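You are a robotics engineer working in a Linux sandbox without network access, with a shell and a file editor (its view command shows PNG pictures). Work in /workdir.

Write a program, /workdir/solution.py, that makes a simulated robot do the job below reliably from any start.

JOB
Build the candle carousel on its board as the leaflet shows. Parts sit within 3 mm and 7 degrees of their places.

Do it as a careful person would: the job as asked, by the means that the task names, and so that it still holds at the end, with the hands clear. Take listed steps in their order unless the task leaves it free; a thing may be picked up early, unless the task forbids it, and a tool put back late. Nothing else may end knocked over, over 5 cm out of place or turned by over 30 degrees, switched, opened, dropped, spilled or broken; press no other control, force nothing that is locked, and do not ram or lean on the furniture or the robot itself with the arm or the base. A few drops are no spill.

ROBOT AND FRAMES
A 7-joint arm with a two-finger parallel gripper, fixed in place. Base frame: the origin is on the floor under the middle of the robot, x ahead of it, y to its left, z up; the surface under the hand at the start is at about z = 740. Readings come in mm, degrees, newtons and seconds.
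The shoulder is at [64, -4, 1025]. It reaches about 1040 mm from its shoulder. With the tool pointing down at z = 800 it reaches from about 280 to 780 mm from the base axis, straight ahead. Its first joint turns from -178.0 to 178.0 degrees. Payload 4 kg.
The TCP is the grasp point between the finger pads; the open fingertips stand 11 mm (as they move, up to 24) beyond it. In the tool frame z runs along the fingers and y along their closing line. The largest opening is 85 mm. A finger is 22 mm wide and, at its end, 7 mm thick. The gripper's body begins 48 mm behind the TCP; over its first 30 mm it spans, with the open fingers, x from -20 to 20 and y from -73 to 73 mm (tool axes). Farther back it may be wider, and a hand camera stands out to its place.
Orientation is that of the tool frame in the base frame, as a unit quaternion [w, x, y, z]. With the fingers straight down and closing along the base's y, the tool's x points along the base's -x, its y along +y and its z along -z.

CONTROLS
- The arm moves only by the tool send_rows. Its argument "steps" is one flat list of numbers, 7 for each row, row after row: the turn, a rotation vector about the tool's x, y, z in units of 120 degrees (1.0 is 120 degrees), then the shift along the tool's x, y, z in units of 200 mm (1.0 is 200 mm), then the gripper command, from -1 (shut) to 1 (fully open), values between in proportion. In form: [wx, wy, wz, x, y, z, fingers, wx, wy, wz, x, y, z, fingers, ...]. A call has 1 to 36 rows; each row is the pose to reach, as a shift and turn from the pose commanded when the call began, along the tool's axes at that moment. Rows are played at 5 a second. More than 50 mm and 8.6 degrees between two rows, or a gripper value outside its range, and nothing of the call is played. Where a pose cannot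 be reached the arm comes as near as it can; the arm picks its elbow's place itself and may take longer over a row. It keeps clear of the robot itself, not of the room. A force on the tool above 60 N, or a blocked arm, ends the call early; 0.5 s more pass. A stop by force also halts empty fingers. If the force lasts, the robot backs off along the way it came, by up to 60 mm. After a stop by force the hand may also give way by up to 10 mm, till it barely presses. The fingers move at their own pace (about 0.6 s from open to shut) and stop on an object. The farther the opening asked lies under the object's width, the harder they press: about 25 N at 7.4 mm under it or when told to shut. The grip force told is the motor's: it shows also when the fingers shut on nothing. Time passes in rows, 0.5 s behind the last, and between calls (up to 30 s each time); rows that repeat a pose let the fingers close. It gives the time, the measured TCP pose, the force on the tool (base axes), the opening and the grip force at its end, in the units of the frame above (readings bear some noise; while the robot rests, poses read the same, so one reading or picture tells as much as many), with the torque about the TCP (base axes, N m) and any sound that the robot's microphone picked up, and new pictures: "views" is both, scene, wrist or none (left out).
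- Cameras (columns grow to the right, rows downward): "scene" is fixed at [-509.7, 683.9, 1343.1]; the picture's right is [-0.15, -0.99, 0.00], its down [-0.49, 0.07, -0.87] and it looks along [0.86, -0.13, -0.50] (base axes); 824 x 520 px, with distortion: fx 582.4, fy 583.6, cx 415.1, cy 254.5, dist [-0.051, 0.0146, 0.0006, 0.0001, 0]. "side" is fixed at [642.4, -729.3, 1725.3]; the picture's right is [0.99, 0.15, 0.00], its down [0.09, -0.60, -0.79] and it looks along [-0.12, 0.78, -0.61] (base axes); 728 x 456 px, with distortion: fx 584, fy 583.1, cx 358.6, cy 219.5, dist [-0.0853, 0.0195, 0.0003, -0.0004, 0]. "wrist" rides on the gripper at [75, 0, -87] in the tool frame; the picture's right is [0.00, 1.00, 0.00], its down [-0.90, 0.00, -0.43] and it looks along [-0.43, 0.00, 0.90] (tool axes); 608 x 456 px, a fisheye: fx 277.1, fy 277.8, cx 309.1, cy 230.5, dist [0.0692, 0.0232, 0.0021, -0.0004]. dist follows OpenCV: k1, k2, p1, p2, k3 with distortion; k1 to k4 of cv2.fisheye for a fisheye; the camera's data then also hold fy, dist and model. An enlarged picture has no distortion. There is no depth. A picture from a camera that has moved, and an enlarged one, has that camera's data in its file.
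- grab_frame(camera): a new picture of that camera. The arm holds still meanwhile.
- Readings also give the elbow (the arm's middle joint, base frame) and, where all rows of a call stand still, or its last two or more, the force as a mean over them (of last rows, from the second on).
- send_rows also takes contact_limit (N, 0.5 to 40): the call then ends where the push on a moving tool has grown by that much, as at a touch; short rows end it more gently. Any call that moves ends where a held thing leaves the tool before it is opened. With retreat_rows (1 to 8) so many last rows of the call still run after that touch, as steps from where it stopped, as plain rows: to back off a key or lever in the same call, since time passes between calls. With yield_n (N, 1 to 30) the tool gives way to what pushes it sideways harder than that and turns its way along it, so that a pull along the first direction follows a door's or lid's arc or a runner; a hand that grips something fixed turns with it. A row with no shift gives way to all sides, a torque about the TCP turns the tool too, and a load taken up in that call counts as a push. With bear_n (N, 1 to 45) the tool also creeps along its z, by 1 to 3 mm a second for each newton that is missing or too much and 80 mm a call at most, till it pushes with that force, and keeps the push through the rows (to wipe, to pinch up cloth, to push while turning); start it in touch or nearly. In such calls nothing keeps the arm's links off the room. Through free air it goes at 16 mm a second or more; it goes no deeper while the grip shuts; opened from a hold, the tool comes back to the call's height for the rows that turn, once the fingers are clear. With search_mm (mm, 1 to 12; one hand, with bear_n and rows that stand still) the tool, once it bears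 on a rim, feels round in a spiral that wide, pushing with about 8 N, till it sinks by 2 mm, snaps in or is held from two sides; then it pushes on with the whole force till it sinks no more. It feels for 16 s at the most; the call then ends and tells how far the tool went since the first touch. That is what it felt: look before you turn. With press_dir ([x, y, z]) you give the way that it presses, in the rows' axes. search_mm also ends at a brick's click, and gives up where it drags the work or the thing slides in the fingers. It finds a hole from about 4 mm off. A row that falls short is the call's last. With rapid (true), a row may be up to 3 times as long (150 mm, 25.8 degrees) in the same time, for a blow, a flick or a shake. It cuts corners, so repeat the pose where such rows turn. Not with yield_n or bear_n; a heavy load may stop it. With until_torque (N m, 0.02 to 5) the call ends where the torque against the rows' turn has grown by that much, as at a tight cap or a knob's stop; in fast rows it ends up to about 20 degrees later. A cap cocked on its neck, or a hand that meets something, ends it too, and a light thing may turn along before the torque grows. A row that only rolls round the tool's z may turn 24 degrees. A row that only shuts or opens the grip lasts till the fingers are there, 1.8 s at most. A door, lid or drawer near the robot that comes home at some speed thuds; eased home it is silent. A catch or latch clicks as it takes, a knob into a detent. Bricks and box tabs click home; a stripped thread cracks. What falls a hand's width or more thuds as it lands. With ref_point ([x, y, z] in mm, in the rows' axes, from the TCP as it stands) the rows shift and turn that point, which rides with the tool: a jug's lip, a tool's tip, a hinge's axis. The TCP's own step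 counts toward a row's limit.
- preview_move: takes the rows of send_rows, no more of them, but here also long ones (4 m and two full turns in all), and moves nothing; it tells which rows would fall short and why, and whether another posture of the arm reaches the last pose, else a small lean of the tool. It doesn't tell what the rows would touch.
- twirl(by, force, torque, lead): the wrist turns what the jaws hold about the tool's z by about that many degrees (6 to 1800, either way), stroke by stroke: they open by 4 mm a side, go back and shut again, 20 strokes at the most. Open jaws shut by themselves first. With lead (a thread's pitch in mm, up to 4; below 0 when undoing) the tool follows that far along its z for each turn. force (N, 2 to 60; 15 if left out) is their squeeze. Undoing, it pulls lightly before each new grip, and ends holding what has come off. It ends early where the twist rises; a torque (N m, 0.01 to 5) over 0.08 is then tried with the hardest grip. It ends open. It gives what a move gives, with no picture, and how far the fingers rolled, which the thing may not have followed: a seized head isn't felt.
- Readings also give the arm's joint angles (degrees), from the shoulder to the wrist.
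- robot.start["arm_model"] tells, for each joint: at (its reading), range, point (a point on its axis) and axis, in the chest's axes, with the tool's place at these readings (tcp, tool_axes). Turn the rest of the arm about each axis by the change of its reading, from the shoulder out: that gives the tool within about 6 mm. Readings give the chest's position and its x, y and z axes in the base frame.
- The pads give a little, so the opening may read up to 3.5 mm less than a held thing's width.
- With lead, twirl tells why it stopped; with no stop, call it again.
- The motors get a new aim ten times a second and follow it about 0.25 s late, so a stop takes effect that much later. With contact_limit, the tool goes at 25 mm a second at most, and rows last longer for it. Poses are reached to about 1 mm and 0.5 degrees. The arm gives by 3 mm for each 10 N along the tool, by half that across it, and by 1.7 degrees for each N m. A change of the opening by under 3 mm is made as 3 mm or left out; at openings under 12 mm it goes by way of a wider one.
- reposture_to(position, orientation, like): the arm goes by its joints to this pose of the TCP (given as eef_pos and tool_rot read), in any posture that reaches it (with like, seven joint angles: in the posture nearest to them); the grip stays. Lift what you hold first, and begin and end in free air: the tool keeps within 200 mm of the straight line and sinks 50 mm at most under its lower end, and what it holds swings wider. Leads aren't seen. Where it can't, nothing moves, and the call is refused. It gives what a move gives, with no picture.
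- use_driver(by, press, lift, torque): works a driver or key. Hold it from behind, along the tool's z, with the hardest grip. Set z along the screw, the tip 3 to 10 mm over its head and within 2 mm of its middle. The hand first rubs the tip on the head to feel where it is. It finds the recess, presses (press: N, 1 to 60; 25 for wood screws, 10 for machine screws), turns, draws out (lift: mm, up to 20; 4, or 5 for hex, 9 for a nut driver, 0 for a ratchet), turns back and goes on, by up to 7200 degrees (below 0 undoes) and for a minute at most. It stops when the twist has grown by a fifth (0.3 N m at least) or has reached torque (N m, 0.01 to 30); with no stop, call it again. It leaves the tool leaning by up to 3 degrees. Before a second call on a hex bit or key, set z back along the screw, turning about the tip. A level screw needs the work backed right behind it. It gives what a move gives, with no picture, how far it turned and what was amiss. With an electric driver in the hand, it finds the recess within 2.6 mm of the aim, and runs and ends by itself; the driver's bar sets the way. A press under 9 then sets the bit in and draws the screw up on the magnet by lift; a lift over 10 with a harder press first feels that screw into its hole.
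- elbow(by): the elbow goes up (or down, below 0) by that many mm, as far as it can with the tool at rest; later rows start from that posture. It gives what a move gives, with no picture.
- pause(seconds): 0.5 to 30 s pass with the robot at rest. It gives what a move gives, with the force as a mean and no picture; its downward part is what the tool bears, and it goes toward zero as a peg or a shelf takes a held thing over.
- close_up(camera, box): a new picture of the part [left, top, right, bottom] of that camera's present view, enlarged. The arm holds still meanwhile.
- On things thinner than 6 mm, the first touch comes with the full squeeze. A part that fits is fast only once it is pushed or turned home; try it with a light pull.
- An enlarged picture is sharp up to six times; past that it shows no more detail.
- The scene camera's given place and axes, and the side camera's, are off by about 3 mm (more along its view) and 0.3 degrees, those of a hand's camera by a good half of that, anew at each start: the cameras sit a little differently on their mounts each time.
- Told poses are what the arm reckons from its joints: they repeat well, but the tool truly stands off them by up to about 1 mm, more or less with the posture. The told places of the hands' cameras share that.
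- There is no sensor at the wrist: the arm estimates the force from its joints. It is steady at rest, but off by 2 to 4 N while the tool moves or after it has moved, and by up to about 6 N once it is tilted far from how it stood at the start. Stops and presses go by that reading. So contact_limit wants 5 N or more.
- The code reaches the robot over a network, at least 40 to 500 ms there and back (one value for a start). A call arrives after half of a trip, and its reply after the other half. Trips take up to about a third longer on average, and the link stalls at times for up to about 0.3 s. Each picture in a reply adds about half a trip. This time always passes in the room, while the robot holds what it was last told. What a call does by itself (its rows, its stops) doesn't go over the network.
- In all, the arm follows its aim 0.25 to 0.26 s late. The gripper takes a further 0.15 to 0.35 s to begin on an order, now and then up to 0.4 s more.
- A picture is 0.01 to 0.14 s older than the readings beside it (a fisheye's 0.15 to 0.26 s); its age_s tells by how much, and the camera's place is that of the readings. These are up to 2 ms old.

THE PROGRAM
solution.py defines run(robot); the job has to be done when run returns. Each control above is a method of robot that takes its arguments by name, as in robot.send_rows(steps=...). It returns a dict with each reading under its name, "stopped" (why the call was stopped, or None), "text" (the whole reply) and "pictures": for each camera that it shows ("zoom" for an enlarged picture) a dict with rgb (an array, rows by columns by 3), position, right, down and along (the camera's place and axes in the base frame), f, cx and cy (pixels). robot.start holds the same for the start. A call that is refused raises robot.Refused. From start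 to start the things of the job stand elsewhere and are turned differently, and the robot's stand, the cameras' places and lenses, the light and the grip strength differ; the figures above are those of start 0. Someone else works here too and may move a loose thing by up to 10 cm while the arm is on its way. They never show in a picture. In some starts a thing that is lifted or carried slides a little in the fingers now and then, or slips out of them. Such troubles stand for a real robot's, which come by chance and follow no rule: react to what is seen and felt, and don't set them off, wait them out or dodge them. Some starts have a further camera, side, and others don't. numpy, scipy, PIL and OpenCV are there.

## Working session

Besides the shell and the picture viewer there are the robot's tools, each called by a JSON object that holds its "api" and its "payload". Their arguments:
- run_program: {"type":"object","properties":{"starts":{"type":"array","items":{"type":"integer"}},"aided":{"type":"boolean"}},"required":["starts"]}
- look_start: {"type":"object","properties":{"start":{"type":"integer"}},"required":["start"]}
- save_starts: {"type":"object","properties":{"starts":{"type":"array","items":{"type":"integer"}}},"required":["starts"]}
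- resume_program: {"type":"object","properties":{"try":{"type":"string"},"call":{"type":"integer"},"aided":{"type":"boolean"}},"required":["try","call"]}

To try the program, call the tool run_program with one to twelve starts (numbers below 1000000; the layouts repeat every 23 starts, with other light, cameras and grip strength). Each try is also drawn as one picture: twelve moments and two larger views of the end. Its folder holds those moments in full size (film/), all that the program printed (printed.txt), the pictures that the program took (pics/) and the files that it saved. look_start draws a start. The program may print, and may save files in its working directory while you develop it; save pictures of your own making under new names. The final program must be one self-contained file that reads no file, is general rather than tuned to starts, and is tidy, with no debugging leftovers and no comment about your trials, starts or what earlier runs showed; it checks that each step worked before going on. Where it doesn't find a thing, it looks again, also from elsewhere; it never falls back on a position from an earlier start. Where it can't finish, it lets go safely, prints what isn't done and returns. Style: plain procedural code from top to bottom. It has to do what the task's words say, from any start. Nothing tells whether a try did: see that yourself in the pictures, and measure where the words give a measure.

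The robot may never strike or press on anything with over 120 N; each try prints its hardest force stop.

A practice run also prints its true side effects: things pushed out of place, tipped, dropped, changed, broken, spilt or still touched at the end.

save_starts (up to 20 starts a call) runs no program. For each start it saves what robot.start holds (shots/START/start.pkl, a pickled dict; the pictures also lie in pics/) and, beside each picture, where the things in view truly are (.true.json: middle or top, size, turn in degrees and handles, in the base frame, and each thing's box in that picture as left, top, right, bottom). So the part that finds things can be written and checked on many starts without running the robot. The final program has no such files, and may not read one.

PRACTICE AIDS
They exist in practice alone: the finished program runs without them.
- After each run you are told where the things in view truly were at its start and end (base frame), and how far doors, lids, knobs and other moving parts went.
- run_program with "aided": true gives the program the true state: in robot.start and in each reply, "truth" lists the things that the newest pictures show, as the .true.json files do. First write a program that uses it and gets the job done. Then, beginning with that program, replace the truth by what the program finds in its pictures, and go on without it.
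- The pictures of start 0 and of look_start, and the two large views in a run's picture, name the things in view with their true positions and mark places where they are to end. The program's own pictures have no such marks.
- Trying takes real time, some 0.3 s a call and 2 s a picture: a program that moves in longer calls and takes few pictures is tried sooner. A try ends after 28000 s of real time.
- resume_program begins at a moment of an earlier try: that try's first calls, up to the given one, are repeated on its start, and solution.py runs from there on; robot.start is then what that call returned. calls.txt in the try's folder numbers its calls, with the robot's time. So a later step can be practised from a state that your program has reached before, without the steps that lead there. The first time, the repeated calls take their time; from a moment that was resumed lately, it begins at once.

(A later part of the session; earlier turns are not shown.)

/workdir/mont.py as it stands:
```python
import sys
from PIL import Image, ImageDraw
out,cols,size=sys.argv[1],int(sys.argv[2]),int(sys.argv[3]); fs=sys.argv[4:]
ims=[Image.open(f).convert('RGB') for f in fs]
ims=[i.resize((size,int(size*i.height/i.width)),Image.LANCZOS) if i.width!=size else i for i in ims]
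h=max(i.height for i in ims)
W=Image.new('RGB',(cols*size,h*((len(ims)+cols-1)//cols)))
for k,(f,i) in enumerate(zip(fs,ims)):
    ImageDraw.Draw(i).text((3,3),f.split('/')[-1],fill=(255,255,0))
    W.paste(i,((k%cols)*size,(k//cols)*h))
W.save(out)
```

View /workdir/v/a.png

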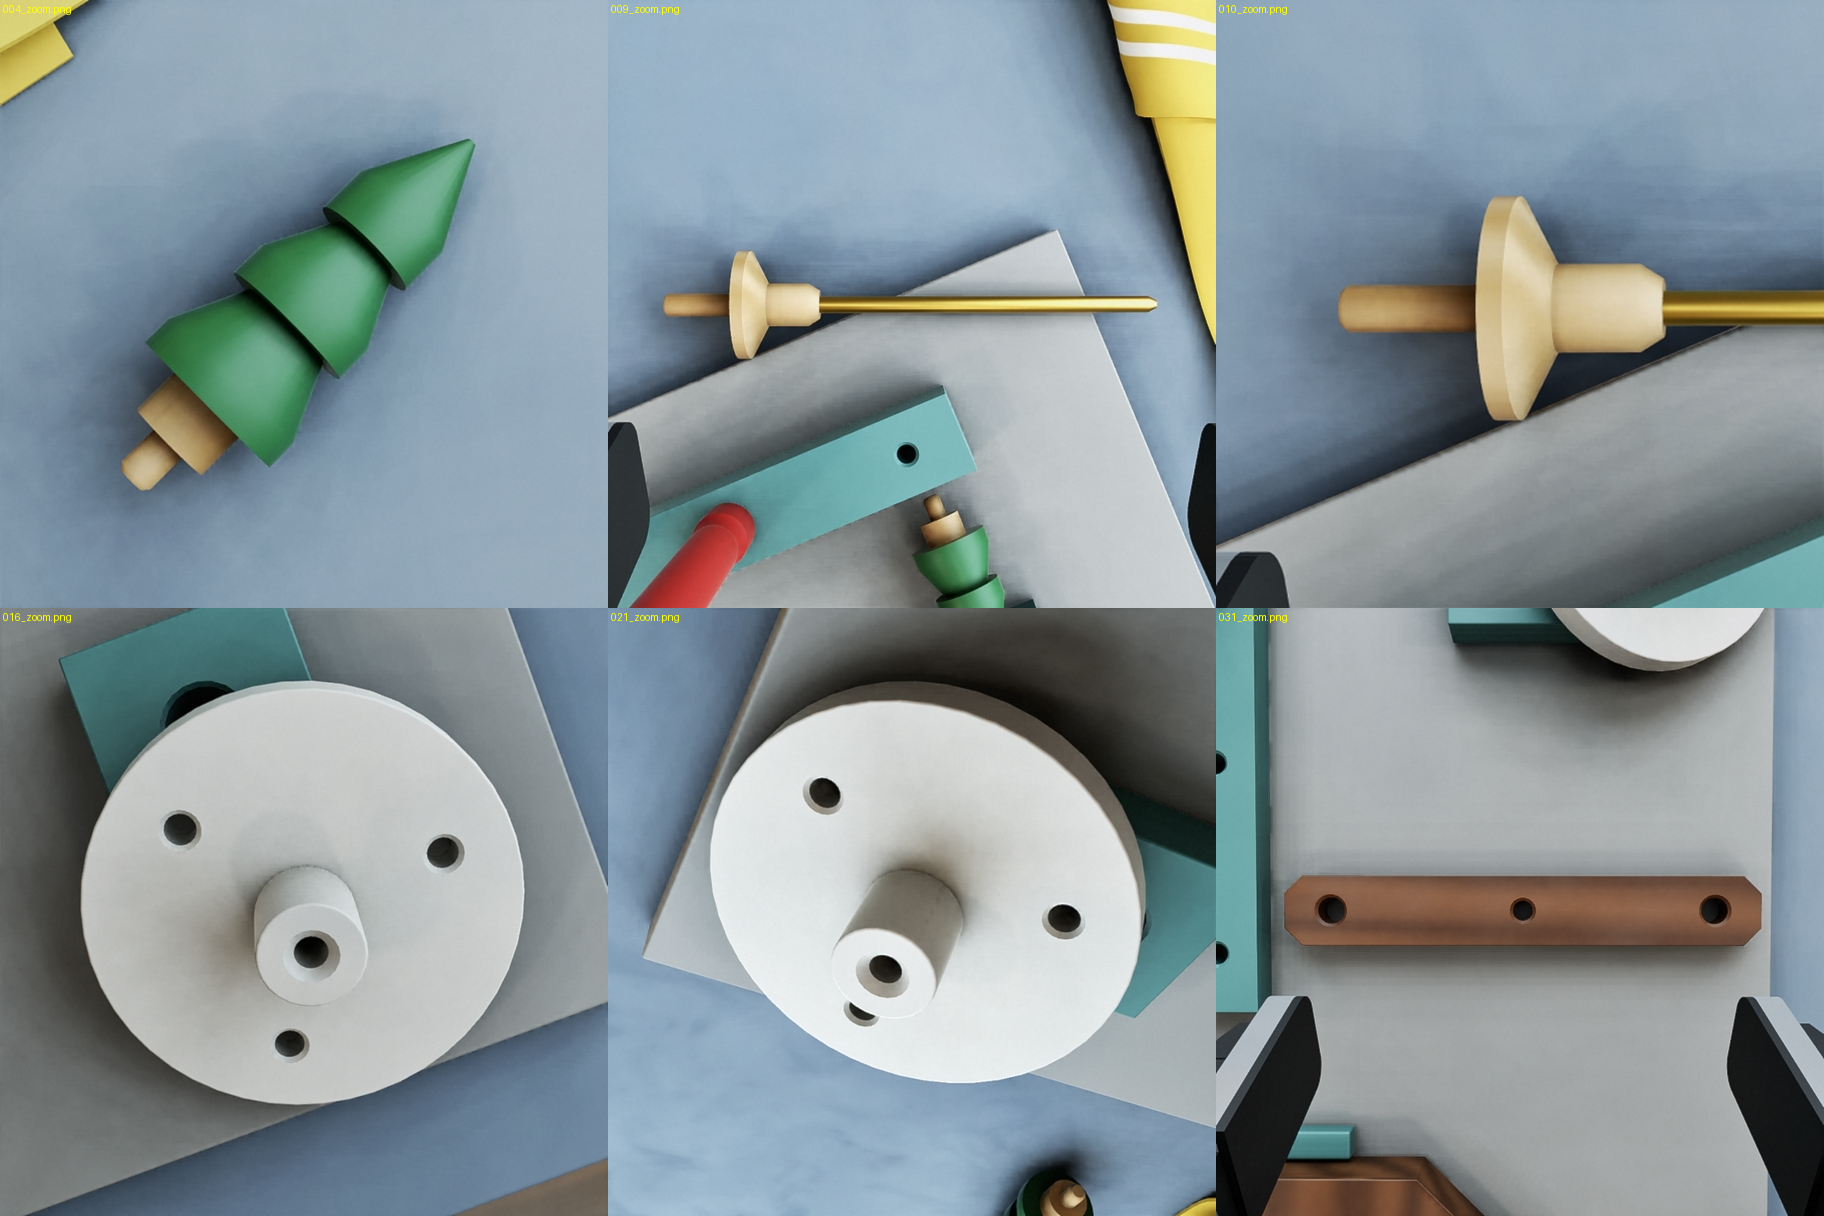

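View /workdir/v/b.png

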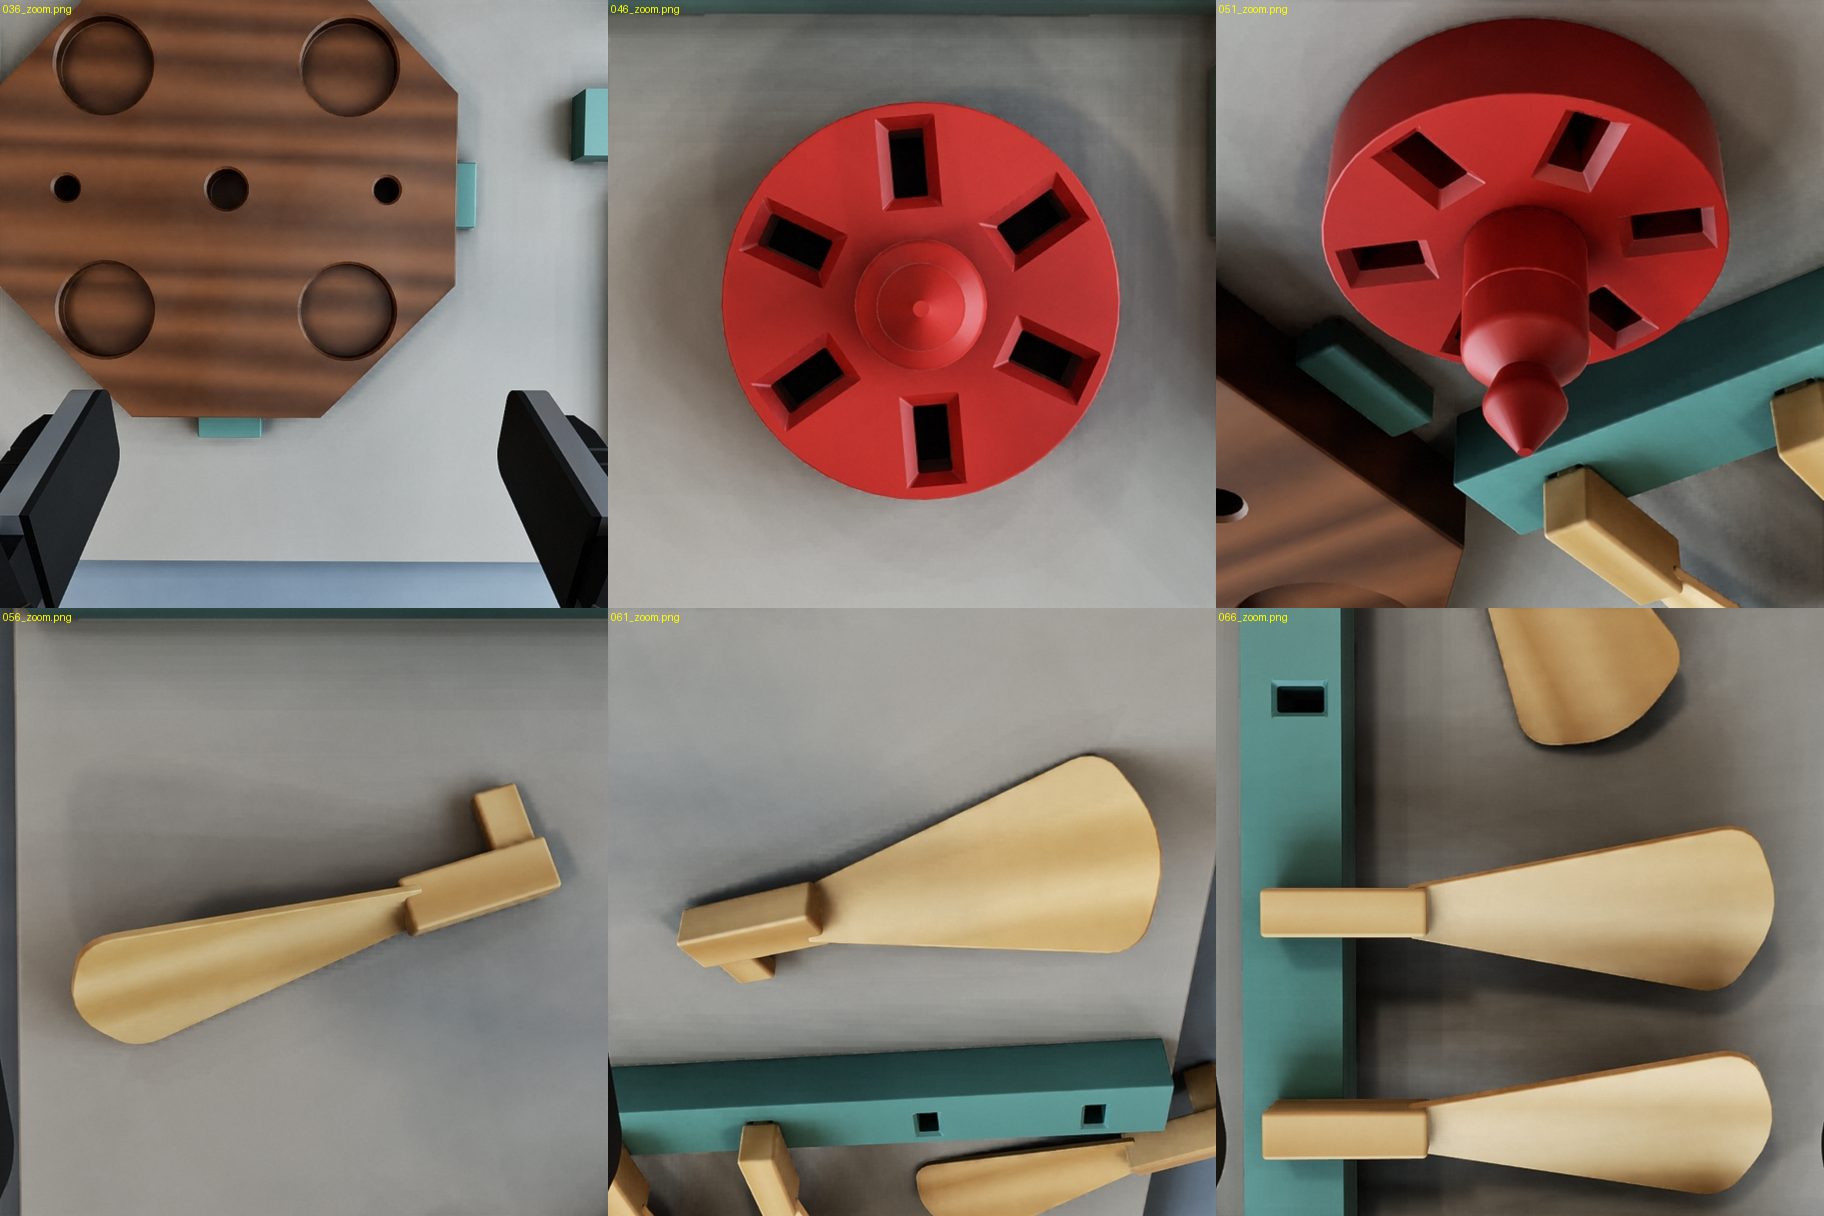

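View /workdir/v/c.png

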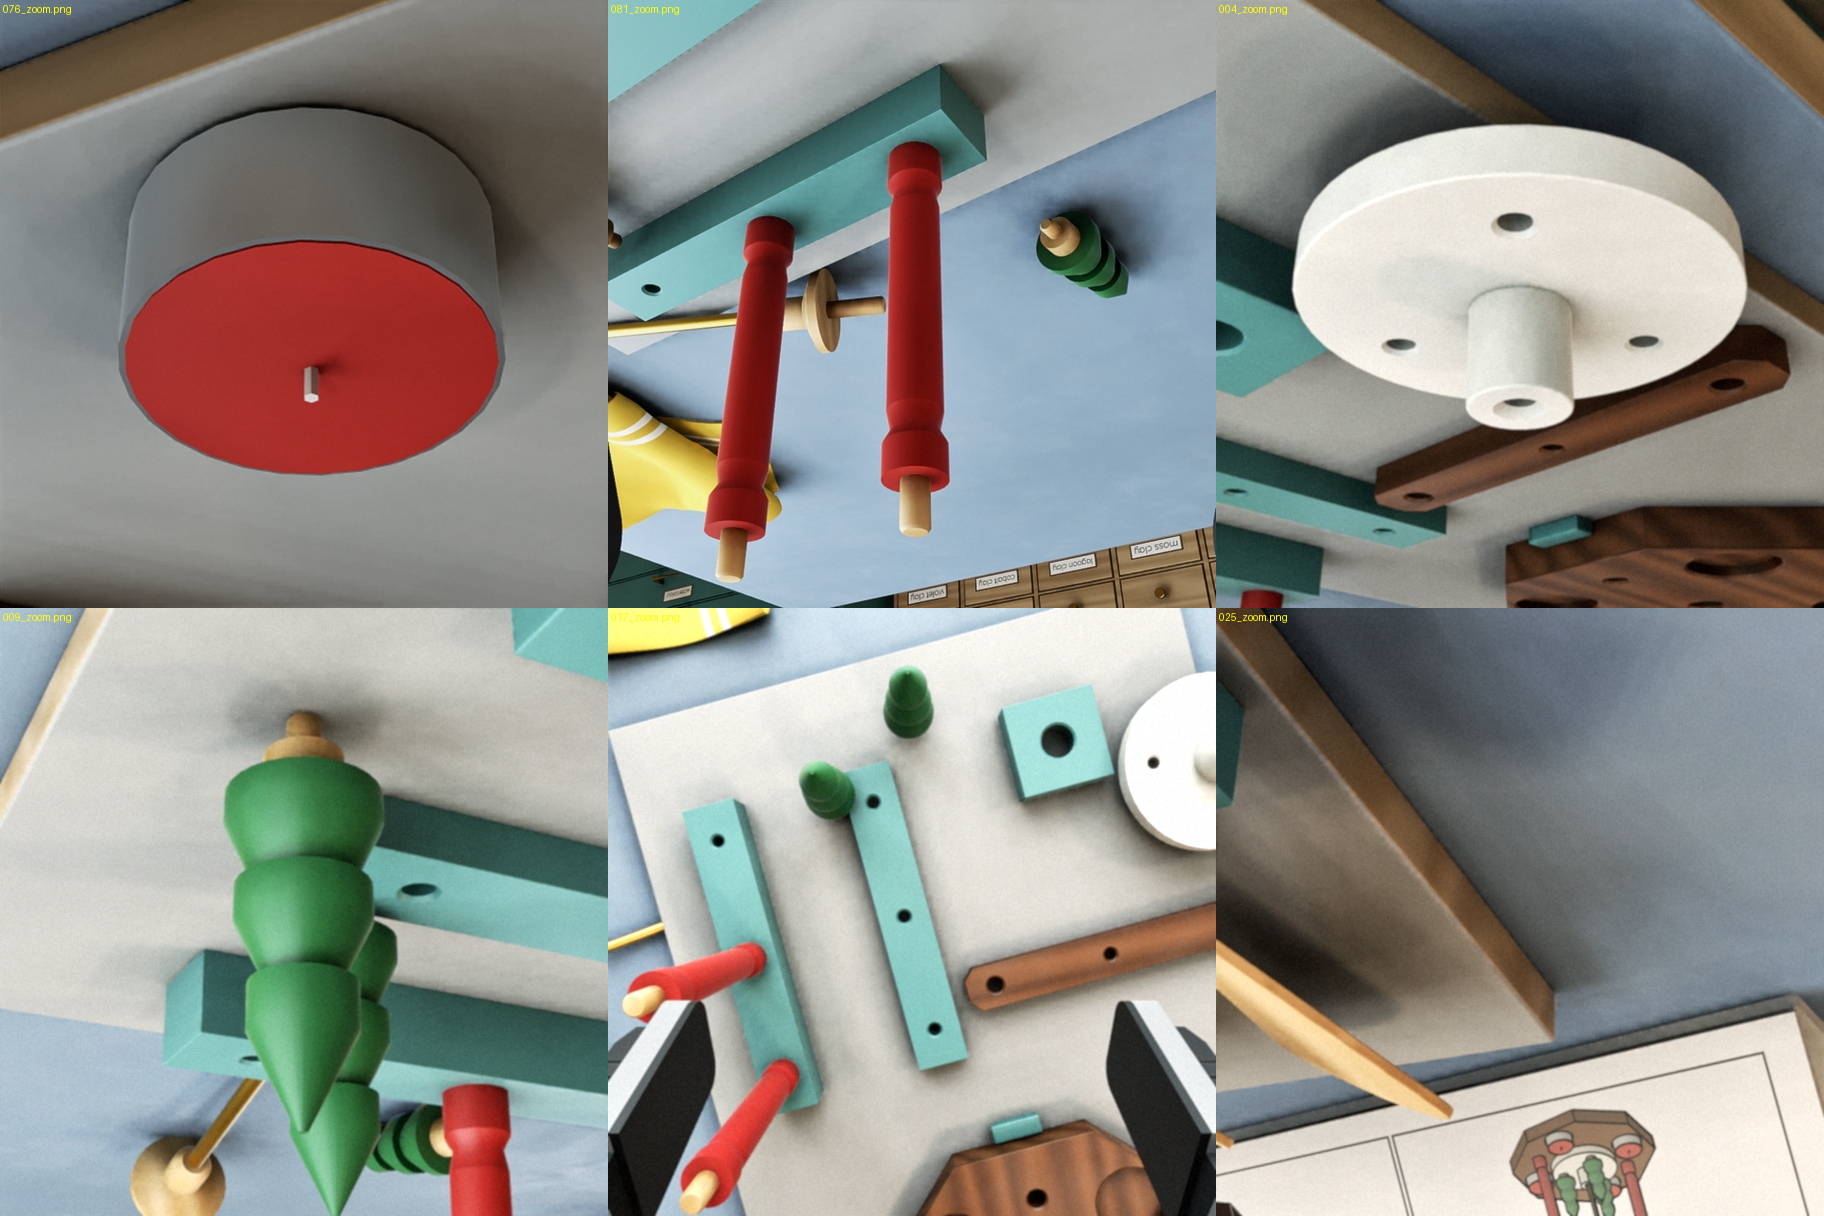

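```bash
mkdir -p /workdir/src /workdir/dev; cd /workdir
cat > src/a_math.py <<'E'
"""Builds the candle carousel: finds each part by fitting its shape to the hand camera's pictures,
plans a clear grip, measures the part in the fingers, sets it in by feel and checks the result."""
import cv2
import numpy as np
from scipy import ndimage
from scipy.spatial import ConvexHull, cKDTree
from scipy.spatial.transform import Rotation

cv2.setNumThreads(1)
UP = np.array([0.0, 0.0, 1.0])


# ---------------------------------------------------------------- poses (4 x 4, mm and degrees)

def unit(v):
    v = np.asarray(v, float)
    return v / (np.linalg.norm(v, axis=-1, keepdims=True) + 1e-12)


def pose(R=np.eye(3), p=(0, 0, 0)):
    T = np.eye(4)
    T[:3, :3], T[:3, 3] = R, p
    return T


def shift(x, y, z):
    return pose(p=(x, y, z))


def spin(vector):
    """Rotation matrix of a rotation vector in radians."""
    return cv2.Rodrigues(np.asarray(vector, float).reshape(3, 1))[0]


def turn(axis, degrees):
    return pose(spin(np.eye(3)["xyz".index(axis)] * np.radians(degrees)))


def rotvec(R):
    return Rotation.from_matrix(R).as_rotvec()


def inverse(T):
    return pose(T[:3, :3].T, -T[:3, :3].T @ T[:3, 3])


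def apply(T, points):
    return np.asarray(points, float) @ T[:3, :3].T + T[:3, 3]


def moved(T, by):
    return pose(T[:3, :3], T[:3, 3] + by)


def angle(a, b):
    return np.degrees(np.arccos(np.clip(unit(a) @ unit(b), -1, 1)))


def apart(A, B):
    """Distance and angle between two poses."""
    cosine = (np.trace(A[:3, :3].T @ B[:3, :3]) - 1) / 2
    return np.linalg.norm(A[:3, 3] - B[:3, 3]), np.degrees(np.arccos(np.clip(cosine, -1, 1)))


def between(A, B, share):
    R = A[:3, :3] @ spin(rotvec(A[:3, :3].T @ B[:3, :3]) * share)
    return pose(R, A[:3, 3] + (B[:3, 3] - A[:3, 3]) * share)


def swing(a, b):
    """The shortest rotation that takes direction a to direction b."""
    axis = np.cross(unit(a), unit(b))
    if np.linalg.norm(axis) < 1e-6:
        axis = np.cross(a, [0.6, 0.8, 0.013])
    return spin(unit(axis) * np.radians(angle(a, b)))


def heading(v):
    return np.degrees(np.arctan2(v[1], v[0]))


def wrap(degrees, period=360):
    return (degrees + period / 2) % period - period / 2
E
cat > src/b_shape.py <<'E'


# ---------------------------------------------------------------- shapes made of convex solids

def circle(radius, z, x=0.0, y=0.0, count=None):
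    count = count or (24 if radius < 8 else 48)
    a = np.arange(count) * 2 * np.pi / count
    radius = radius * 2 / (1 + np.cos(np.pi / count))
    return np.c_[x + radius * np.cos(a), y + radius * np.sin(a), np.full(count, float(z))]


def lathe(*profile):
    """Corner points of a turned convex piece, from its (radius, height) pairs."""
    count = 24 if max(r for r, _ in profile) < 8 else 48
    return np.vstack([circle(r, z, count=count) for r, z in profile])


def block(x0, x1, y0, y1, z0, z1):
    return np.array([(x, y, z) for x in (x0, x1) for y in (y0, y1) for z in (z0, z1)], float)


def prism(outline, z0, z1):
    return np.array([(x, y, z) for x, y in outline for z in (z0, z1)], float)


def line_points(a, b, spacing):
    count = max(1, int(round(np.linalg.norm(b - a) / spacing)))
    return a + (b - a) * ((np.arange(count) + 0.5) / count)[:, None]


def face_points(corners, spacing):
    """Points spread over a triangle, in rows along its longest side."""
    k = np.argmax([np.linalg.norm(corners[i - 1] - corners[i - 2]) for i in range(3)])
    tip, a, b = corners[k], corners[k - 1], corners[k - 2]
    height = np.linalg.norm(np.cross(tip - a, unit(b - a)))
    rows = max(1, int(np.ceil(height / spacing)))
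    return np.vstack([line_points(a + (tip - a) * s, b + (tip - b) * s, spacing)
                      for s in (np.arange(rows) + 0.3) / rows])


def thinned(points, cell):
    """Indices of one point for each occupied cell of a grid."""
    return np.unique(np.floor(points / cell + 0.37).astype(int), axis=0, return_index=True)[1]


def make_shape(pieces, marks=(), spacing=1.5):
    """pieces: (paint, corner points) of convex solids. marks: (paint, outline, normal) of flat
    figures on them, such as holes. Gives the solids, their edges and points on the skin."""
    solids, edges, skin = [], [], []
    for index, (paint, points) in enumerate(pieces):
        hull = ConvexHull(points)
        normals = hull.equations[:, :3]
        planes = np.unique(hull.equations.round(4), axis=0)
        solids.append(dict(paint=paint, corners=points[hull.vertices], planes=planes))
        for i, corners in enumerate(hull.simplices):
            for p in face_points(points[corners], 2.0 * spacing / 1.5):
                skin.append([*p, *normals[i], paint, index])
            for k, j in enumerate(hull.neighbors[i]):
                if j > i and normals[i] @ normals[j] < 0.99995:
                    a, b = points[np.delete(corners, k)]
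                    along = line_points(a, b, spacing)
                    length = np.linalg.norm(b - a) / len(along)
                    edges += [[*p, *unit(b - a), *normals[i], *normals[j], paint, index, length] for p in along]
    for paint, outline, normal in marks:
        for a, b in zip(outline, np.roll(outline, -1, axis=0)):
            out = unit(np.cross(b - a, normal))
            out *= np.sign(out @ (a - outline.mean(0)))
            along = line_points(a, b, spacing * 0.6)
            length = 1.5 * np.linalg.norm(b - a) / len(along)
            edges += [[*p, *unit(b - a), *normal, *out, paint, -1, length] for p in along]
    skin, edges = np.array(skin), np.array(edges)
    bare = np.ones(len(skin), bool)
    for index, s in enumerate(solids):
        bare &= (skin[:, 7] == index) | (depth_outside(s, skin[:, :3] + 0.2 * skin[:, 3:6]) > 0)
    skin = skin[bare]
    skin = skin[thinned(skin[:, :3], 2.0 * spacing / 1.5)]
    corners = np.vstack([s["corners"] for s in solids])
    middle = (corners.min(0) + corners.max(0)) / 2
    return dict(solids=solids, edges=edges, skin=skin, corners=corners, middle=middle,
                radius=np.linalg.norm(corners - middle, axis=1).max(),
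                cloud=np.vstack([skin[:, :3], corners[thinned(corners, 1.5)]]))


def depth_outside(solid, points):
    return (points @ solid["planes"][:, :3].T + solid["planes"][:, 3]).max(1)


def ray_entry(solid, eye, rays):
    """Share of each ray from the eye at which it enters the solid; infinite where it misses."""
    planes = solid["planes"]
    rate = rays @ planes[:, :3].T
    with np.errstate(divide="ignore", invalid="ignore"):
        share = -(planes[:, :3] @ eye + planes[:, 3]) / rate
    enter = np.where(rate < 0, share, -np.inf).max(1)
    leave = np.where(rate > 0, share, np.inf).min(1)
    return np.where((enter < leave) & (leave > 0), enter, np.inf)


def outline_points(shape, eye, most):
    """Edge points seen from the eye (shape's frame): rows of place, outward direction, paint and
    a flag that tells whether more of the same paint lies behind them."""
    e = shape["edges"]
    sight = eye - e[:, :3]
    first = np.einsum("ij,ij->i", sight, e[:, 6:9])
    second = np.einsum("ij,ij->i", sight, e[:, 9:12])
    mark = e[:, 13] < 0
    e = e[np.where(mark, first > 0.45 * np.linalg.norm(eye - shape["middle"]), first * second < 0)]
    if not len(e):
        return np.zeros((0, 8))
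    run = np.cumsum(e[:, 14])
    e = e[np.unique(np.searchsorted(run, np.linspace(0, run[-1], 2 * most, endpoint=False)))]
    mark = e[:, 13] < 0
    sight = eye - e[:, :3]
    out = unit(np.cross(e[:, 3:6], sight))
    side = np.where(mark[:, None], e[:, 9:12], e[:, 6:9] + e[:, 9:12])
    out *= np.sign(np.einsum("ij,ij->i", out, side))[:, None]
    rays = 0.25 * out * ~mark[:, None] - sight
    slack = np.where(mark, 5.0, 0.3) / np.linalg.norm(sight, axis=1)
    hidden, inner = np.zeros(len(e), bool), np.zeros(len(e), bool)
    for index, s in enumerate(shape["solids"]):
        share = np.where(e[:, 13] == index, np.inf, ray_entry(s, eye, rays))
        hidden |= share < 1 - slack
        inner |= np.isfinite(share) & (e[:, 12] == s["paint"]) & ~mark
    rows = np.c_[e[:, :3], out, e[:, 12], inner][~hidden]
    return rows[np.linspace(0, len(rows) - 1, most).astype(int)] if len(rows) > most else rows
E
cat > dev/shapefit.py <<'E'
import sys,json,cv2,numpy as np
for f in('a_math','b_shape'): exec(open(f'/workdir/src/{f}.py').read())
from scipy.optimize import least_squares
RED,GREEN,WOOD,BRASS,BROWN,WHITE,METAL,HOLE,TEAL,GREY=range(10)
def load(path):
    j=json.load(open(path+'.json')); rgb=cv2.imread(path+'.png')[:,:,::-1].astype(np.float32)
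    R=Rotation.from_matrix(np.array([j['right'],j['down'],j['along']]).T).as_matrix()
    L=np.log(cv2.GaussianBlur(rgb,(0,0),0.7)+25); 
    F=np.dstack([L.mean(2)*0.6,(L[...,0]-L[...,1]),(L[...,2]-L[...,1])])
    return dict(T=pose(R,j['position']),f=j['f'],c=np.array([j['cx'],j['cy']]),rgb=rgb,F=F,name=path)
def proj(v,X,C=np.eye(4)):
    Y=apply(inverse(v['T']@C),X); return v['f']*Y[:,:2]/Y[:,2:]+v['c']
def match(v,u,n,L,paint):
    t=np.arange(-L-1,L+1.01,0.5)
    P=(u[:,None]+n[:,None]*t[None,:,None]).astype(np.float32)
    F=cv2.remap(v['F'],P[...,0],P[...,1],cv2.INTER_LINEAR,borderMode=cv2.BORDER_REPLICATE)
    D=F[:,4:]-F[:,:-4]; g=np.linalg.norm(D,axis=2); t=t[2:-2]
    g=np.where((paint==HOLE)[:,None],np.maximum(D[...,0],0),g)
    g=np.where((paint==WHITE)[:,None],np.maximum(-D[...,0],0),g)
    pk=(g>=np.roll(g,1,1))&(g>=np.roll(g,-1,1)); pk[:,[0,-1]]=False
    sc=np.sqrt(g)*pk*np.exp(-0.5*(t/(0.8*L))**2)
    k=sc.argmax(1).clip(1,len(t)-2); i=np.arange(len(u))
    a,b,c=g[i,k-1],g[i,k],g[i,k+1]
    off=t[k]+0.5*np.clip(0.5*(a-c)/(a-2*b+c-1e-9),-1,1)
    ok=(sc.max(1)>0)&(b>0.03)&(u>3).all(1)&(u<604).all(1)
    return off,ok
def P6(x): return pose(spin(np.array(x[3:6])/100),x[:3])
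def fit(builder,par,free,insts,Ls=(14,10,7,5,4,3,3),C=np.eye(4),out=None,prior=0.3,inner=False):
    """insts: list of [T,[views],sigma6]; builder(par)->(pieces,marks)."""
    par=dict(par); par0=dict(par); T0=[i[0].copy() for i in insts]
    def allpts(par):
        pc,mk=builder(par); return np.vstack([p for _,p in pc]+[m[1] for m in mk])
    for L in Ls:
        pc,mk=builder(par); sh=make_shape(pc,mk,1.0); V0=allpts(par)
        own=np.concatenate([[k]*len(p) for k,(_,p) in enumerate(pc)]+[[-1]*len(m[1]) for m in mk])
        dV=[]
        for k in free:
            q=dict(par); q[k]+=0.01; dV.append((allpts(q)-V0)/0.01)
        # derivative of each edge sample: interpolate between the edge's two end vertices
        e=sh['edges']; A=[];B=[];W=[]; nI=len(insts)
        for ii,(T,views,sg) in enumerate(insts):
            for v in views:
                eye=apply(inverse(T),(v['T']@C)[:3,3]); o=outline_points(sh,eye,500)
                if not inner: o=o[o[:,7]==0]
                X=apply(T,o[:,:3]); N=o[:,3:6]@T[:3,:3].T
                u=proj(v,X,C); n=proj(v,X+0.01*N,C)-u; s=np.linalg.norm(n,axis=1)/0.01; n=unit(n)
                off,ok=match(v,u,n,L,o[:,6]); v['dbg']=(u,u+n*off[:,None],ok)
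                idx=cKDTree(e[:,:3]).query(o[:,:3])[1]
                J=np.zeros((len(o),6*nI+len(free)))
                J[:,6*ii:6*ii+3]=N; J[:,6*ii+3:6*ii+6]=np.cross(X-apply(T,sh['middle']),N)/100
                for r,i in enumerate(idx if free else []):
                    cand=np.where(own==e[i,13])[0]; d=V0[cand]-e[i,:3]; al=d@e[i,3:6]
                    on=np.linalg.norm(d-al[:,None]*e[i,3:6],axis=1)<0.02
                    ia=np.where(on&(al<0))[0]; ib=np.where(on&(al>0))[0]
                    if not len(ia) or not len(ib): continue
                    ia=ia[al[ia].argmax()]; ib=ib[al[ib].argmin()]; w=al[ib]/(al[ib]-al[ia])
                    J[r,6*nI:]=[(w*D[cand[ia]]+(1-w)*D[cand[ib]])@o[r,3:6] for D in dV]
                A.append((J*s[:,None])[ok]); B.append(off[ok])
        A=np.vstack(A);B=np.concatenate(B); x=np.zeros(A.shape[1])
        lam=np.concatenate([1/np.array(i[2],float)**2 for i in insts]+[np.full(len(free),prior)])
        x0=np.concatenate([np.r_[apply(T0[k],sh['middle'])-apply(i[0],sh['middle']),100*rotvec(T0[k][:3,:3]@i[0][:3,:3].T)] for k,i in enumerate(insts)]+[[par0[k]-par[k] for k in free]])
        for it in range(8):
            r=B-A@x; w=1/(1+(r/(L*(0.6 if it<2 else 0.25)))**2)**2/4
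            x=np.linalg.solve(A.T@(A*w[:,None])+np.diag(lam),A.T@(w*B)+lam*x0)
        for k,i in enumerate(insts):
            m=apply(i[0],sh['middle']); i[0]=shift(*(m+x[6*k:6*k+3]))@pose(spin(x[6*k+3:6*k+6]/100))@shift(*-m)@i[0]
        for k,d in zip(free,x[6*nI:]): par[k]+=d
    print('median res px',np.median(np.abs(r)).round(2),{k:round(float(par[k]),2) for k in free})
    for i in insts: print('  mid',apply(i[0],sh['middle']).round(2),'org',i[0][:3,3].round(2),'z',i[0][:3,2].round(3),'x',i[0][:3,0].round(3))
    ims=[]
    for i in insts:
        for v in i[1]:
            im=np.ascontiguousarray(v['rgb'][:,:,::-1].astype(np.uint8)); u,m,ok=v['dbg']
            for a,b,k in zip(u,m,ok): cv2.circle(im,(int(a[0]*16),int(a[1]*16)),14,(255,255,0) if k and np.linalg.norm(a-b)<1 else (255,0,255),-1,cv2.LINE_AA,4)
            ims.append(im)
    return par,ims
def save(ims,path,cols=3,size=480):
    ims=[cv2.resize(i,(size,size),interpolation=cv2.INTER_AREA) for i in ims]
    while len(ims)%cols: ims.append(ims[0]*0)
    cv2.imwrite(path,np.vstack([np.hstack(ims[i:i+cols]) for i in range(0,len(ims),cols)]))
def at_z(v,u,z):
    d=v['T'][:3,:3]@np.r_[(np.array(u,float)-v['c'])/v['f'],1]; c=v['T'][:3,3]; return c+d*(z-c[2])/d[2]
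def axis_pose(a,b):
    return pose(swing(UP,b-a),a)
P0='/workdir/runs/005_start0/pics/%03d_zoom'; P1='/workdir/runs/005_start1/pics/%03d_zoom'
E
cat > dev/f1.py <<'E'
exec(open('/workdir/dev/shapefit.py').read())
v=load(P0%36); v2=load(P0%41)
for u in [(227,189),(66,188),(387,190),(105,65),(349,66),(105,309),(348,311),(457,94),(455,286),(322,417),(133,417)]: print(u,at_z(v,u,770).round(1))
c=at_z(v,(227,189),770)
def base(p):
    a=p['a']/np.cos(np.pi/8); o=[(a*np.cos(t),a*np.sin(t)) for t in np.radians(22.5+45*np.arange(8))]
    mk=[(HOLE,circle(p['r0'],-p['c'],count=24),UP)]+[(HOLE,circle(p['r1'],-p['c'],x=s*p['px'],count=24),UP) for s in(1,-1)]
    mk+=[(METAL,circle(p['rt'],0,x=s*p['tx'],y=t*p['tx'],count=48),UP) for s in(1,-1) for t in(1,-1)]
    return [(BROWN,prism(o,-p['h'],0))],mk
v3=load('/workdir/runs/003_start0/pics/006_zoom'); v4=load('/workdir/runs/003_start0/pics/003_zoom')
ims=[]
I=[[shift(*c)@turn('z',-45),[x],[3,3,3,.3,.3,3]] for x in (v,v2,v3,v4)]
par,im=fit(base,dict(a=94,h=18,r0=8,r1=4.4,c=1,px=66,rt=20.5,tx=50),['a','h','r0','r1','px','rt','tx'],I); ims+=im
save(ims,'/workdir/v/a.png',2,500)
E
python3 dev/f1.py
```

```text
(227, 189) [419.5 432.3 770. ]
(66, 188) [373.2 478.6 770. ]
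(387, 190) [465.5 386.1 770. ]
(105, 65) [419.6 501.9 770. ]
(349, 66) [489.4 432.5 770. ]
(105, 309) [349.3 432.9 770. ]
(348, 311) [419.6 362.1 770. ]
(457, 94) [512.7 393.8 770. ]
(455, 286) [458.  338.5 770. ]
(322, 417) [381.1 338.4 770. ]
(133, 417) [325.6 393.5 770. ]
median res px 0.34 {'a': 93.81, 'h': 15.51, 'r0': 8.33, 'r1': 5.22, 'px': 65.39, 'rt': 19.4, 'tx': 49.5}
  mid [419.27 432.53 761.83] org [419.28 432.53 769.61] z [ 0.001 -0.     1.   ] x [ 0.706 -0.708 -0.001]
  mid [418.83 434.21 762.32] org [418.81 434.2  770.1 ] z [-0.002 -0.002  1.   ] x [ 0.707 -0.707  0.001]
  mid [418.69 434.66 762.45] org [418.68 434.66 770.22] z [-0.001 -0.001  1.   ] x [ 0.707 -0.707 -0.   ]
  mid [418.46 434.5  762.67] org [418.46 434.49 770.45] z [ 0.001 -0.001  1.   ] x [ 0.708 -0.707 -0.001]
```

View /workdir/v/a.png

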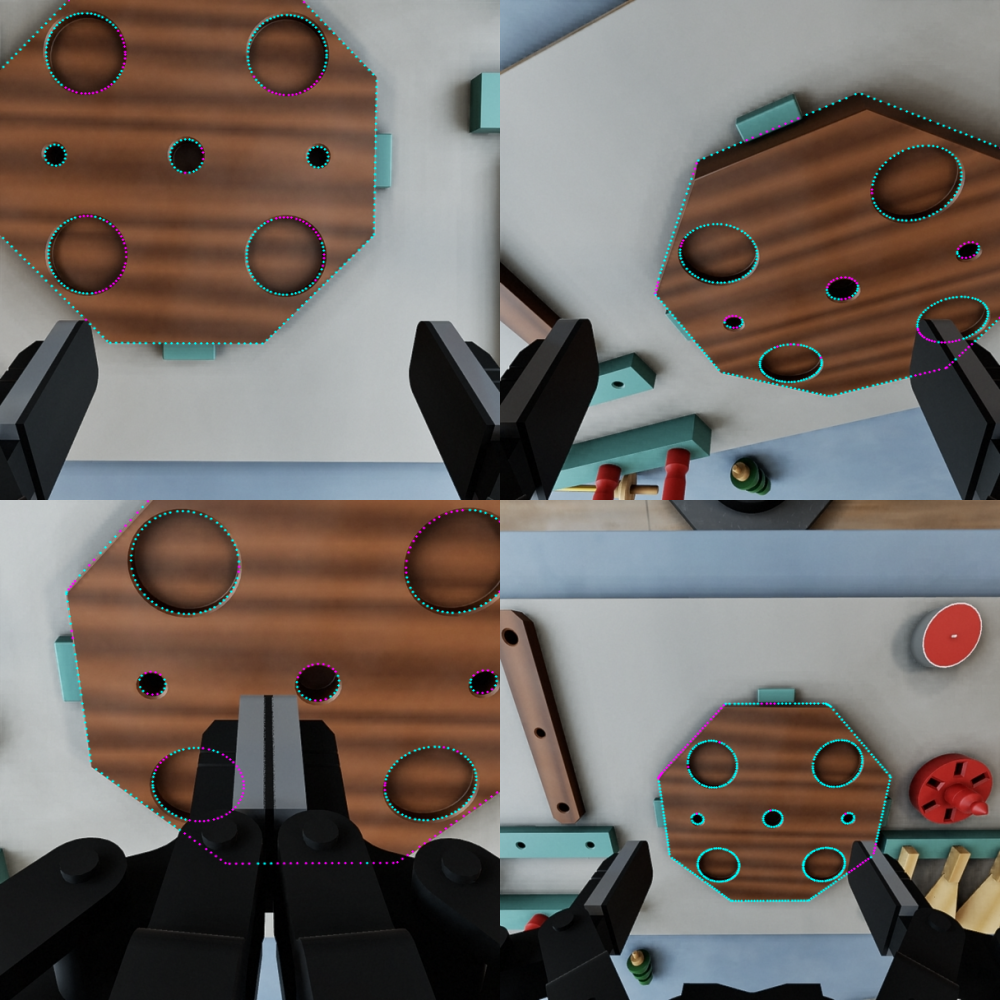

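```bash
cd /workdir; python3 - <<'E'
s=open('dev/shapefit.py').read()
s=s.replace("inner=False):","inner=False,csig=1e-4):")
s=s.replace("J=np.zeros((len(o),6*nI+len(free)))","J=np.zeros((len(o),6*nI+len(free)+6)); Tc=v['T']@C; Nc=N@Tc[:3,:3]; J[:,-6:-3]=-Nc; J[:,-3:]=-np.cross(apply(inverse(Tc),X),Nc)/100")
s=s.replace("J[r,6*nI:]=","J[r,6*nI:-6]=")
s=s.replace("[np.full(len(free),prior)])","[np.full(len(free),prior),1/(csig*np.array([1,1,1,.2,.2,.2]))**2])")
s=s.replace("[[par0[k]-par[k] for k in free]])","[[par0[k]-par[k] for k in free],-np.r_[C[:3,3]-C0[:3,3],100*rotvec(C0[:3,:3].T@C[:3,:3])]])")
s=s.replace("    par=dict(par); par0","    C0=C.copy(); par=dict(par); par0")
s=s.replace("        for k,d in zip(free,x[6*nI:])","        C=C@P6(x[-6:])\n        for k,d in zip(free,x[6*nI:])")
s=s.replace("    ims=[]\n","    if csig>0.01: print('C',C[:3,3].round(2),np.degrees(rotvec(C[:3,:3])).round(3)); np.save('/workdir/dev/C.npy',C)\n    ims=[]\n")
open('dev/shapefit.py','w').write(s)
s=open('dev/f1.py').read()
s=s.replace("I=[[shift(*c)@turn('z',-45),[x],[3,3,3,.3,.3,3]] for x in (v,v2,v3,v4)]","I=[[shift(419,433.5,769)@turn('z',-45),[v,v2,v3,v4],[3,3,3,.1,.1,3]]]")
s=s.replace("'tx'],I)","'tx'],I,csig=1.5,Ls=(14,14,10,7,5,4,3,3,3))").replace("for u in","#")
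open('dev/f1.py','w').write(s)
E
python3 dev/f1.py
cat > dev/f2.py <<'E'
exec(open('/workdir/dev/shapefit.py').read())
C=np.load('/workdir/dev/C.npy'); ims=[]
def tree(p):
    pc=[(WOOD,lathe((p['rp']-.8,0),(p['rp'],.8),(p['rp'],p['z0']))),(WOOD,lathe((p['rk'],p['z0']),(p['rk'],p['z1']))),
        (GREEN,lathe((p['a1'],p['z1']),(p['b1'],p['y1']),(p['c1'],p['z2']))),(GREEN,lathe((p['a2'],p['z2']),(p['b2'],p['y2']),(p['c2'],p['z3']))),
        (GREEN,lathe((p['a3'],p['z3']),(p['b3'],p['y3']),(p['c3'],p['H'])))]
    return pc,[]
v=load(P0%4); w=load('/workdir/runs/004_start0/pics/004_zoom')
T=axis_pose(at_z(v,(133,478),755.5),at_z(v,(472,142),747))
par=dict(rp=3,z0=8,rk=7,z1=16,a1=13.4,b1=12.6,y1=22,c1=7.5,z2=35,a2=11.3,b2=10.7,y2=41,c2=7,z3=52,a3=9,b3=8.6,y3=58,c3=.8,H=74)
par,im=fit(tree,par,[k for k in par if k!='H'],[[T,[v],[3,3,1,3,3,3]]],C=C,Ls=(16,14,10,7,5,4,3,3),inner=True); ims+=im
def spindle(p):
    return [(BRASS,lathe((p['t'],0),(p['rr'],p['zt']),(p['rr'],p['z1']))),(WOOD,lathe((p['ra'],p['z1']),(p['rb'],p['z2']),(p['rb'],p['z3']))),
        (WOOD,lathe((p['rb'],p['z3']),(p['rd'],p['z4']),(p['rd'],p['z5']))),(WOOD,lathe((p['rp'],p['z5']),(p['rp'],p['H']-1.5),(p['rq'],p['H'])))],[]
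v=load(P0%9); v1=load(P0%10); v2=load(P0%11)
T=axis_pose(at_z(v,(549,304),754),at_z(v,(56,305),760))
par=dict(t=1.2,rr=2.75,zt=3.5,z1=119,ra=5,rb=7.5,z2=123,z3=138,rd=19,z4=145,z5=150,rp=4,rq=3,H=174)
par,im=fit(spindle,par,list(par),[[T,[v,v1,v2],[3,3,.3,.5,.5,3]]],C=C,Ls=(16,14,10,7,5,4,3,3)); ims+=im[1:]
def table(p):
    mk=[(HOLE,circle(p['rh'],p['z2']-p['c'],x=p['R']*np.cos(a),y=p['R']*np.sin(a)),UP) for a in np.radians([0,120,240])]+[(HOLE,circle(p['rc'],47-p['cc']),UP)]
    return [(WHITE,lathe((7,0),(7,p['z1']))),(WHITE,lathe((p['r'],p['z1']),(p['r'],p['z2']))),(WHITE,lathe((p['rb'],p['z2']),(p['rb'],47)))],mk
v=load(P0%16); v1=load(P0%21); v2=load(P0%26)
def tri(vs,us):
    A=0;b=0
    for v,u in zip(vs,us):
        Tc=v['T']@C; d=unit(Tc[:3,:3]@np.r_[(np.array(u,float)-v['c'])/v['f'],1]); M=np.eye(3)-np.outer(d,d); A=A+M; b=b+M@Tc[:3,3]
    return np.linalg.solve(A,b)
top=tri([v,v1],[(311,343),(277,361)]); print('top',top)
z=unit(top-np.array([556,130,776.])); best=None
h=[tri([v,v1],[a,b]) for a,b in (((180,221),(455,310)),((443,245),(253,399)),((290,435),(216,185)))]
print(np.round(h,1))
import itertools
for perm in itertools.permutations([(455,310),(253,399),(216,185)]):
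    h=np.array([tri([v,v1],[a,b]) for a,b in zip(((180,221),(443,245),(290,435)),perm)])
    e=sum(np.linalg.norm(proj(v1,x[None],C)[0]-b) for x,b in zip(h,perm))
    if best is None or e<best[0]: best=e,h
h=best[1]; m=h.mean(0); z=unit(np.cross(h[1]-h[0],h[2]-h[0])); z*=np.sign(z[2]); x=unit(h[0]-m); print(best[0],np.linalg.norm(h-m,axis=1),(top-m)@z)
T=pose(np.c_[x,np.cross(z,x),z],m-z*24)
par=dict(rh=3.3,c=1,z2=25,z1=15,r=45.5,rb=10,R=31,rc=3.2,cc=2)
par,im=fit(table,par,list(par),[[T,[v,v1,v2],[3,3,3,3,3,3]]],C=C,Ls=(16,14,10,7,5,4,3,3)); ims+=im[1:]
def beam(p):
    L,W,c=p['L'],p['W'],p['ch']; o=[(sx*x,sy*y) for sx in(1,-1) for sy in(1,-1) for x,y in((L,W-c),(L-c,W))]
    return [(BROWN,prism(o,0,11))],[(HOLE,circle(p['r1'],9.5,x=s*p['px']),UP) for s in(1,-1)]+[(HOLE,circle(p['r0'],10),UP)]
par=dict(L=82,W=12,ch=6,r1=4.4,r0=3.3,px=66)
par,im=fit(beam,par,list(par),[[shift(498,251,752)@turn('z',45),[load(P0%31)],[3,3,.1,.1,.1,3]]],C=C); ims+=im
save(ims,'/workdir/v/a.png',3,500)
E
python3 dev/f2.py
```

```text
median res px 0.37 {'a': 94.63, 'h': 15.84, 'r0': 8.37, 'r1': 5.21, 'px': 65.95, 'rt': 19.6, 'tx': 49.91}
  mid [419.09 434.04 761.36] org [419.09 434.04 769.26] z [-0. -0.  1.] x [ 0.708 -0.707 -0.   ]
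C [-0.59  0.12 -1.5 ] [ 0.16  -0.059 -0.073]
median res px 0.12 {'rp': 3.02, 'z0': 8.07, 'rk': 6.99, 'z1': 16.19, 'a1': 13.36, 'b1': 13.32, 'y1': 21.19, 'c1': 7.49, 'z2': 33.73, 'a2': 11.35, 'b2': 11.25, 'y2': 39.29, 'c2': 5.23, 'z3': 51.37, 'a3': 8.83, 'b3': 8.8, 'y3': 58.14, 'c3': 0.7}
  mid [747.17 109.   750.72] org [717.99 131.37 754.85] z [ 0.789 -0.605 -0.112] x [ 0.3    0.537 -0.788]
median res px 0.26 {'t': 1.28, 'rr': 2.74, 'zt': 3.01, 'z1': 119.89, 'ra': 5.01, 'rb': 7.57, 'z2': 123.91, 'z3': 137.82, 'rd': 18.84, 'z4': 143.76, 'z5': 148.07, 'rp': 3.96, 'rq': 3.14, 'H': 173.78}
  mid [759.99 320.24 756.97] org [792.76 239.82 753.98] z [-0.377  0.926  0.034] x [0.863 0.338 0.376]
top [549.07554368 126.14730011 796.98768056]
[[559.5 159.6 784.5]
 [577.6 109.4 779.7]
 [527.1 120.7 767.3]]
0.6722991300438664 [30.9419096  30.81613209 30.71430107] 20.94365477072275
median res px 0.36 {'rh': 3.17, 'c': 0.68, 'z2': 25.06, 'z1': 14.58, 'r': 45.78, 'rb': 10.0, 'R': 30.82, 'rc': 3.14, 'cc': 1.71}
  mid [554.88 130.21 776.56] org [561.42 134.58 754.42] z [-0.278 -0.186  0.942] x [0.155 0.96  0.235]
median res px 0.16 {'L': 81.67, 'W': 11.92, 'ch': 5.97, 'r1': 4.5, 'r0': 3.37, 'px': 66.02}
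  mid [497.13 250.43 757.5 ] org [497.13 250.43 752.  ] z [0. 0. 1.] x [ 0.707  0.707 -0.   ]
```

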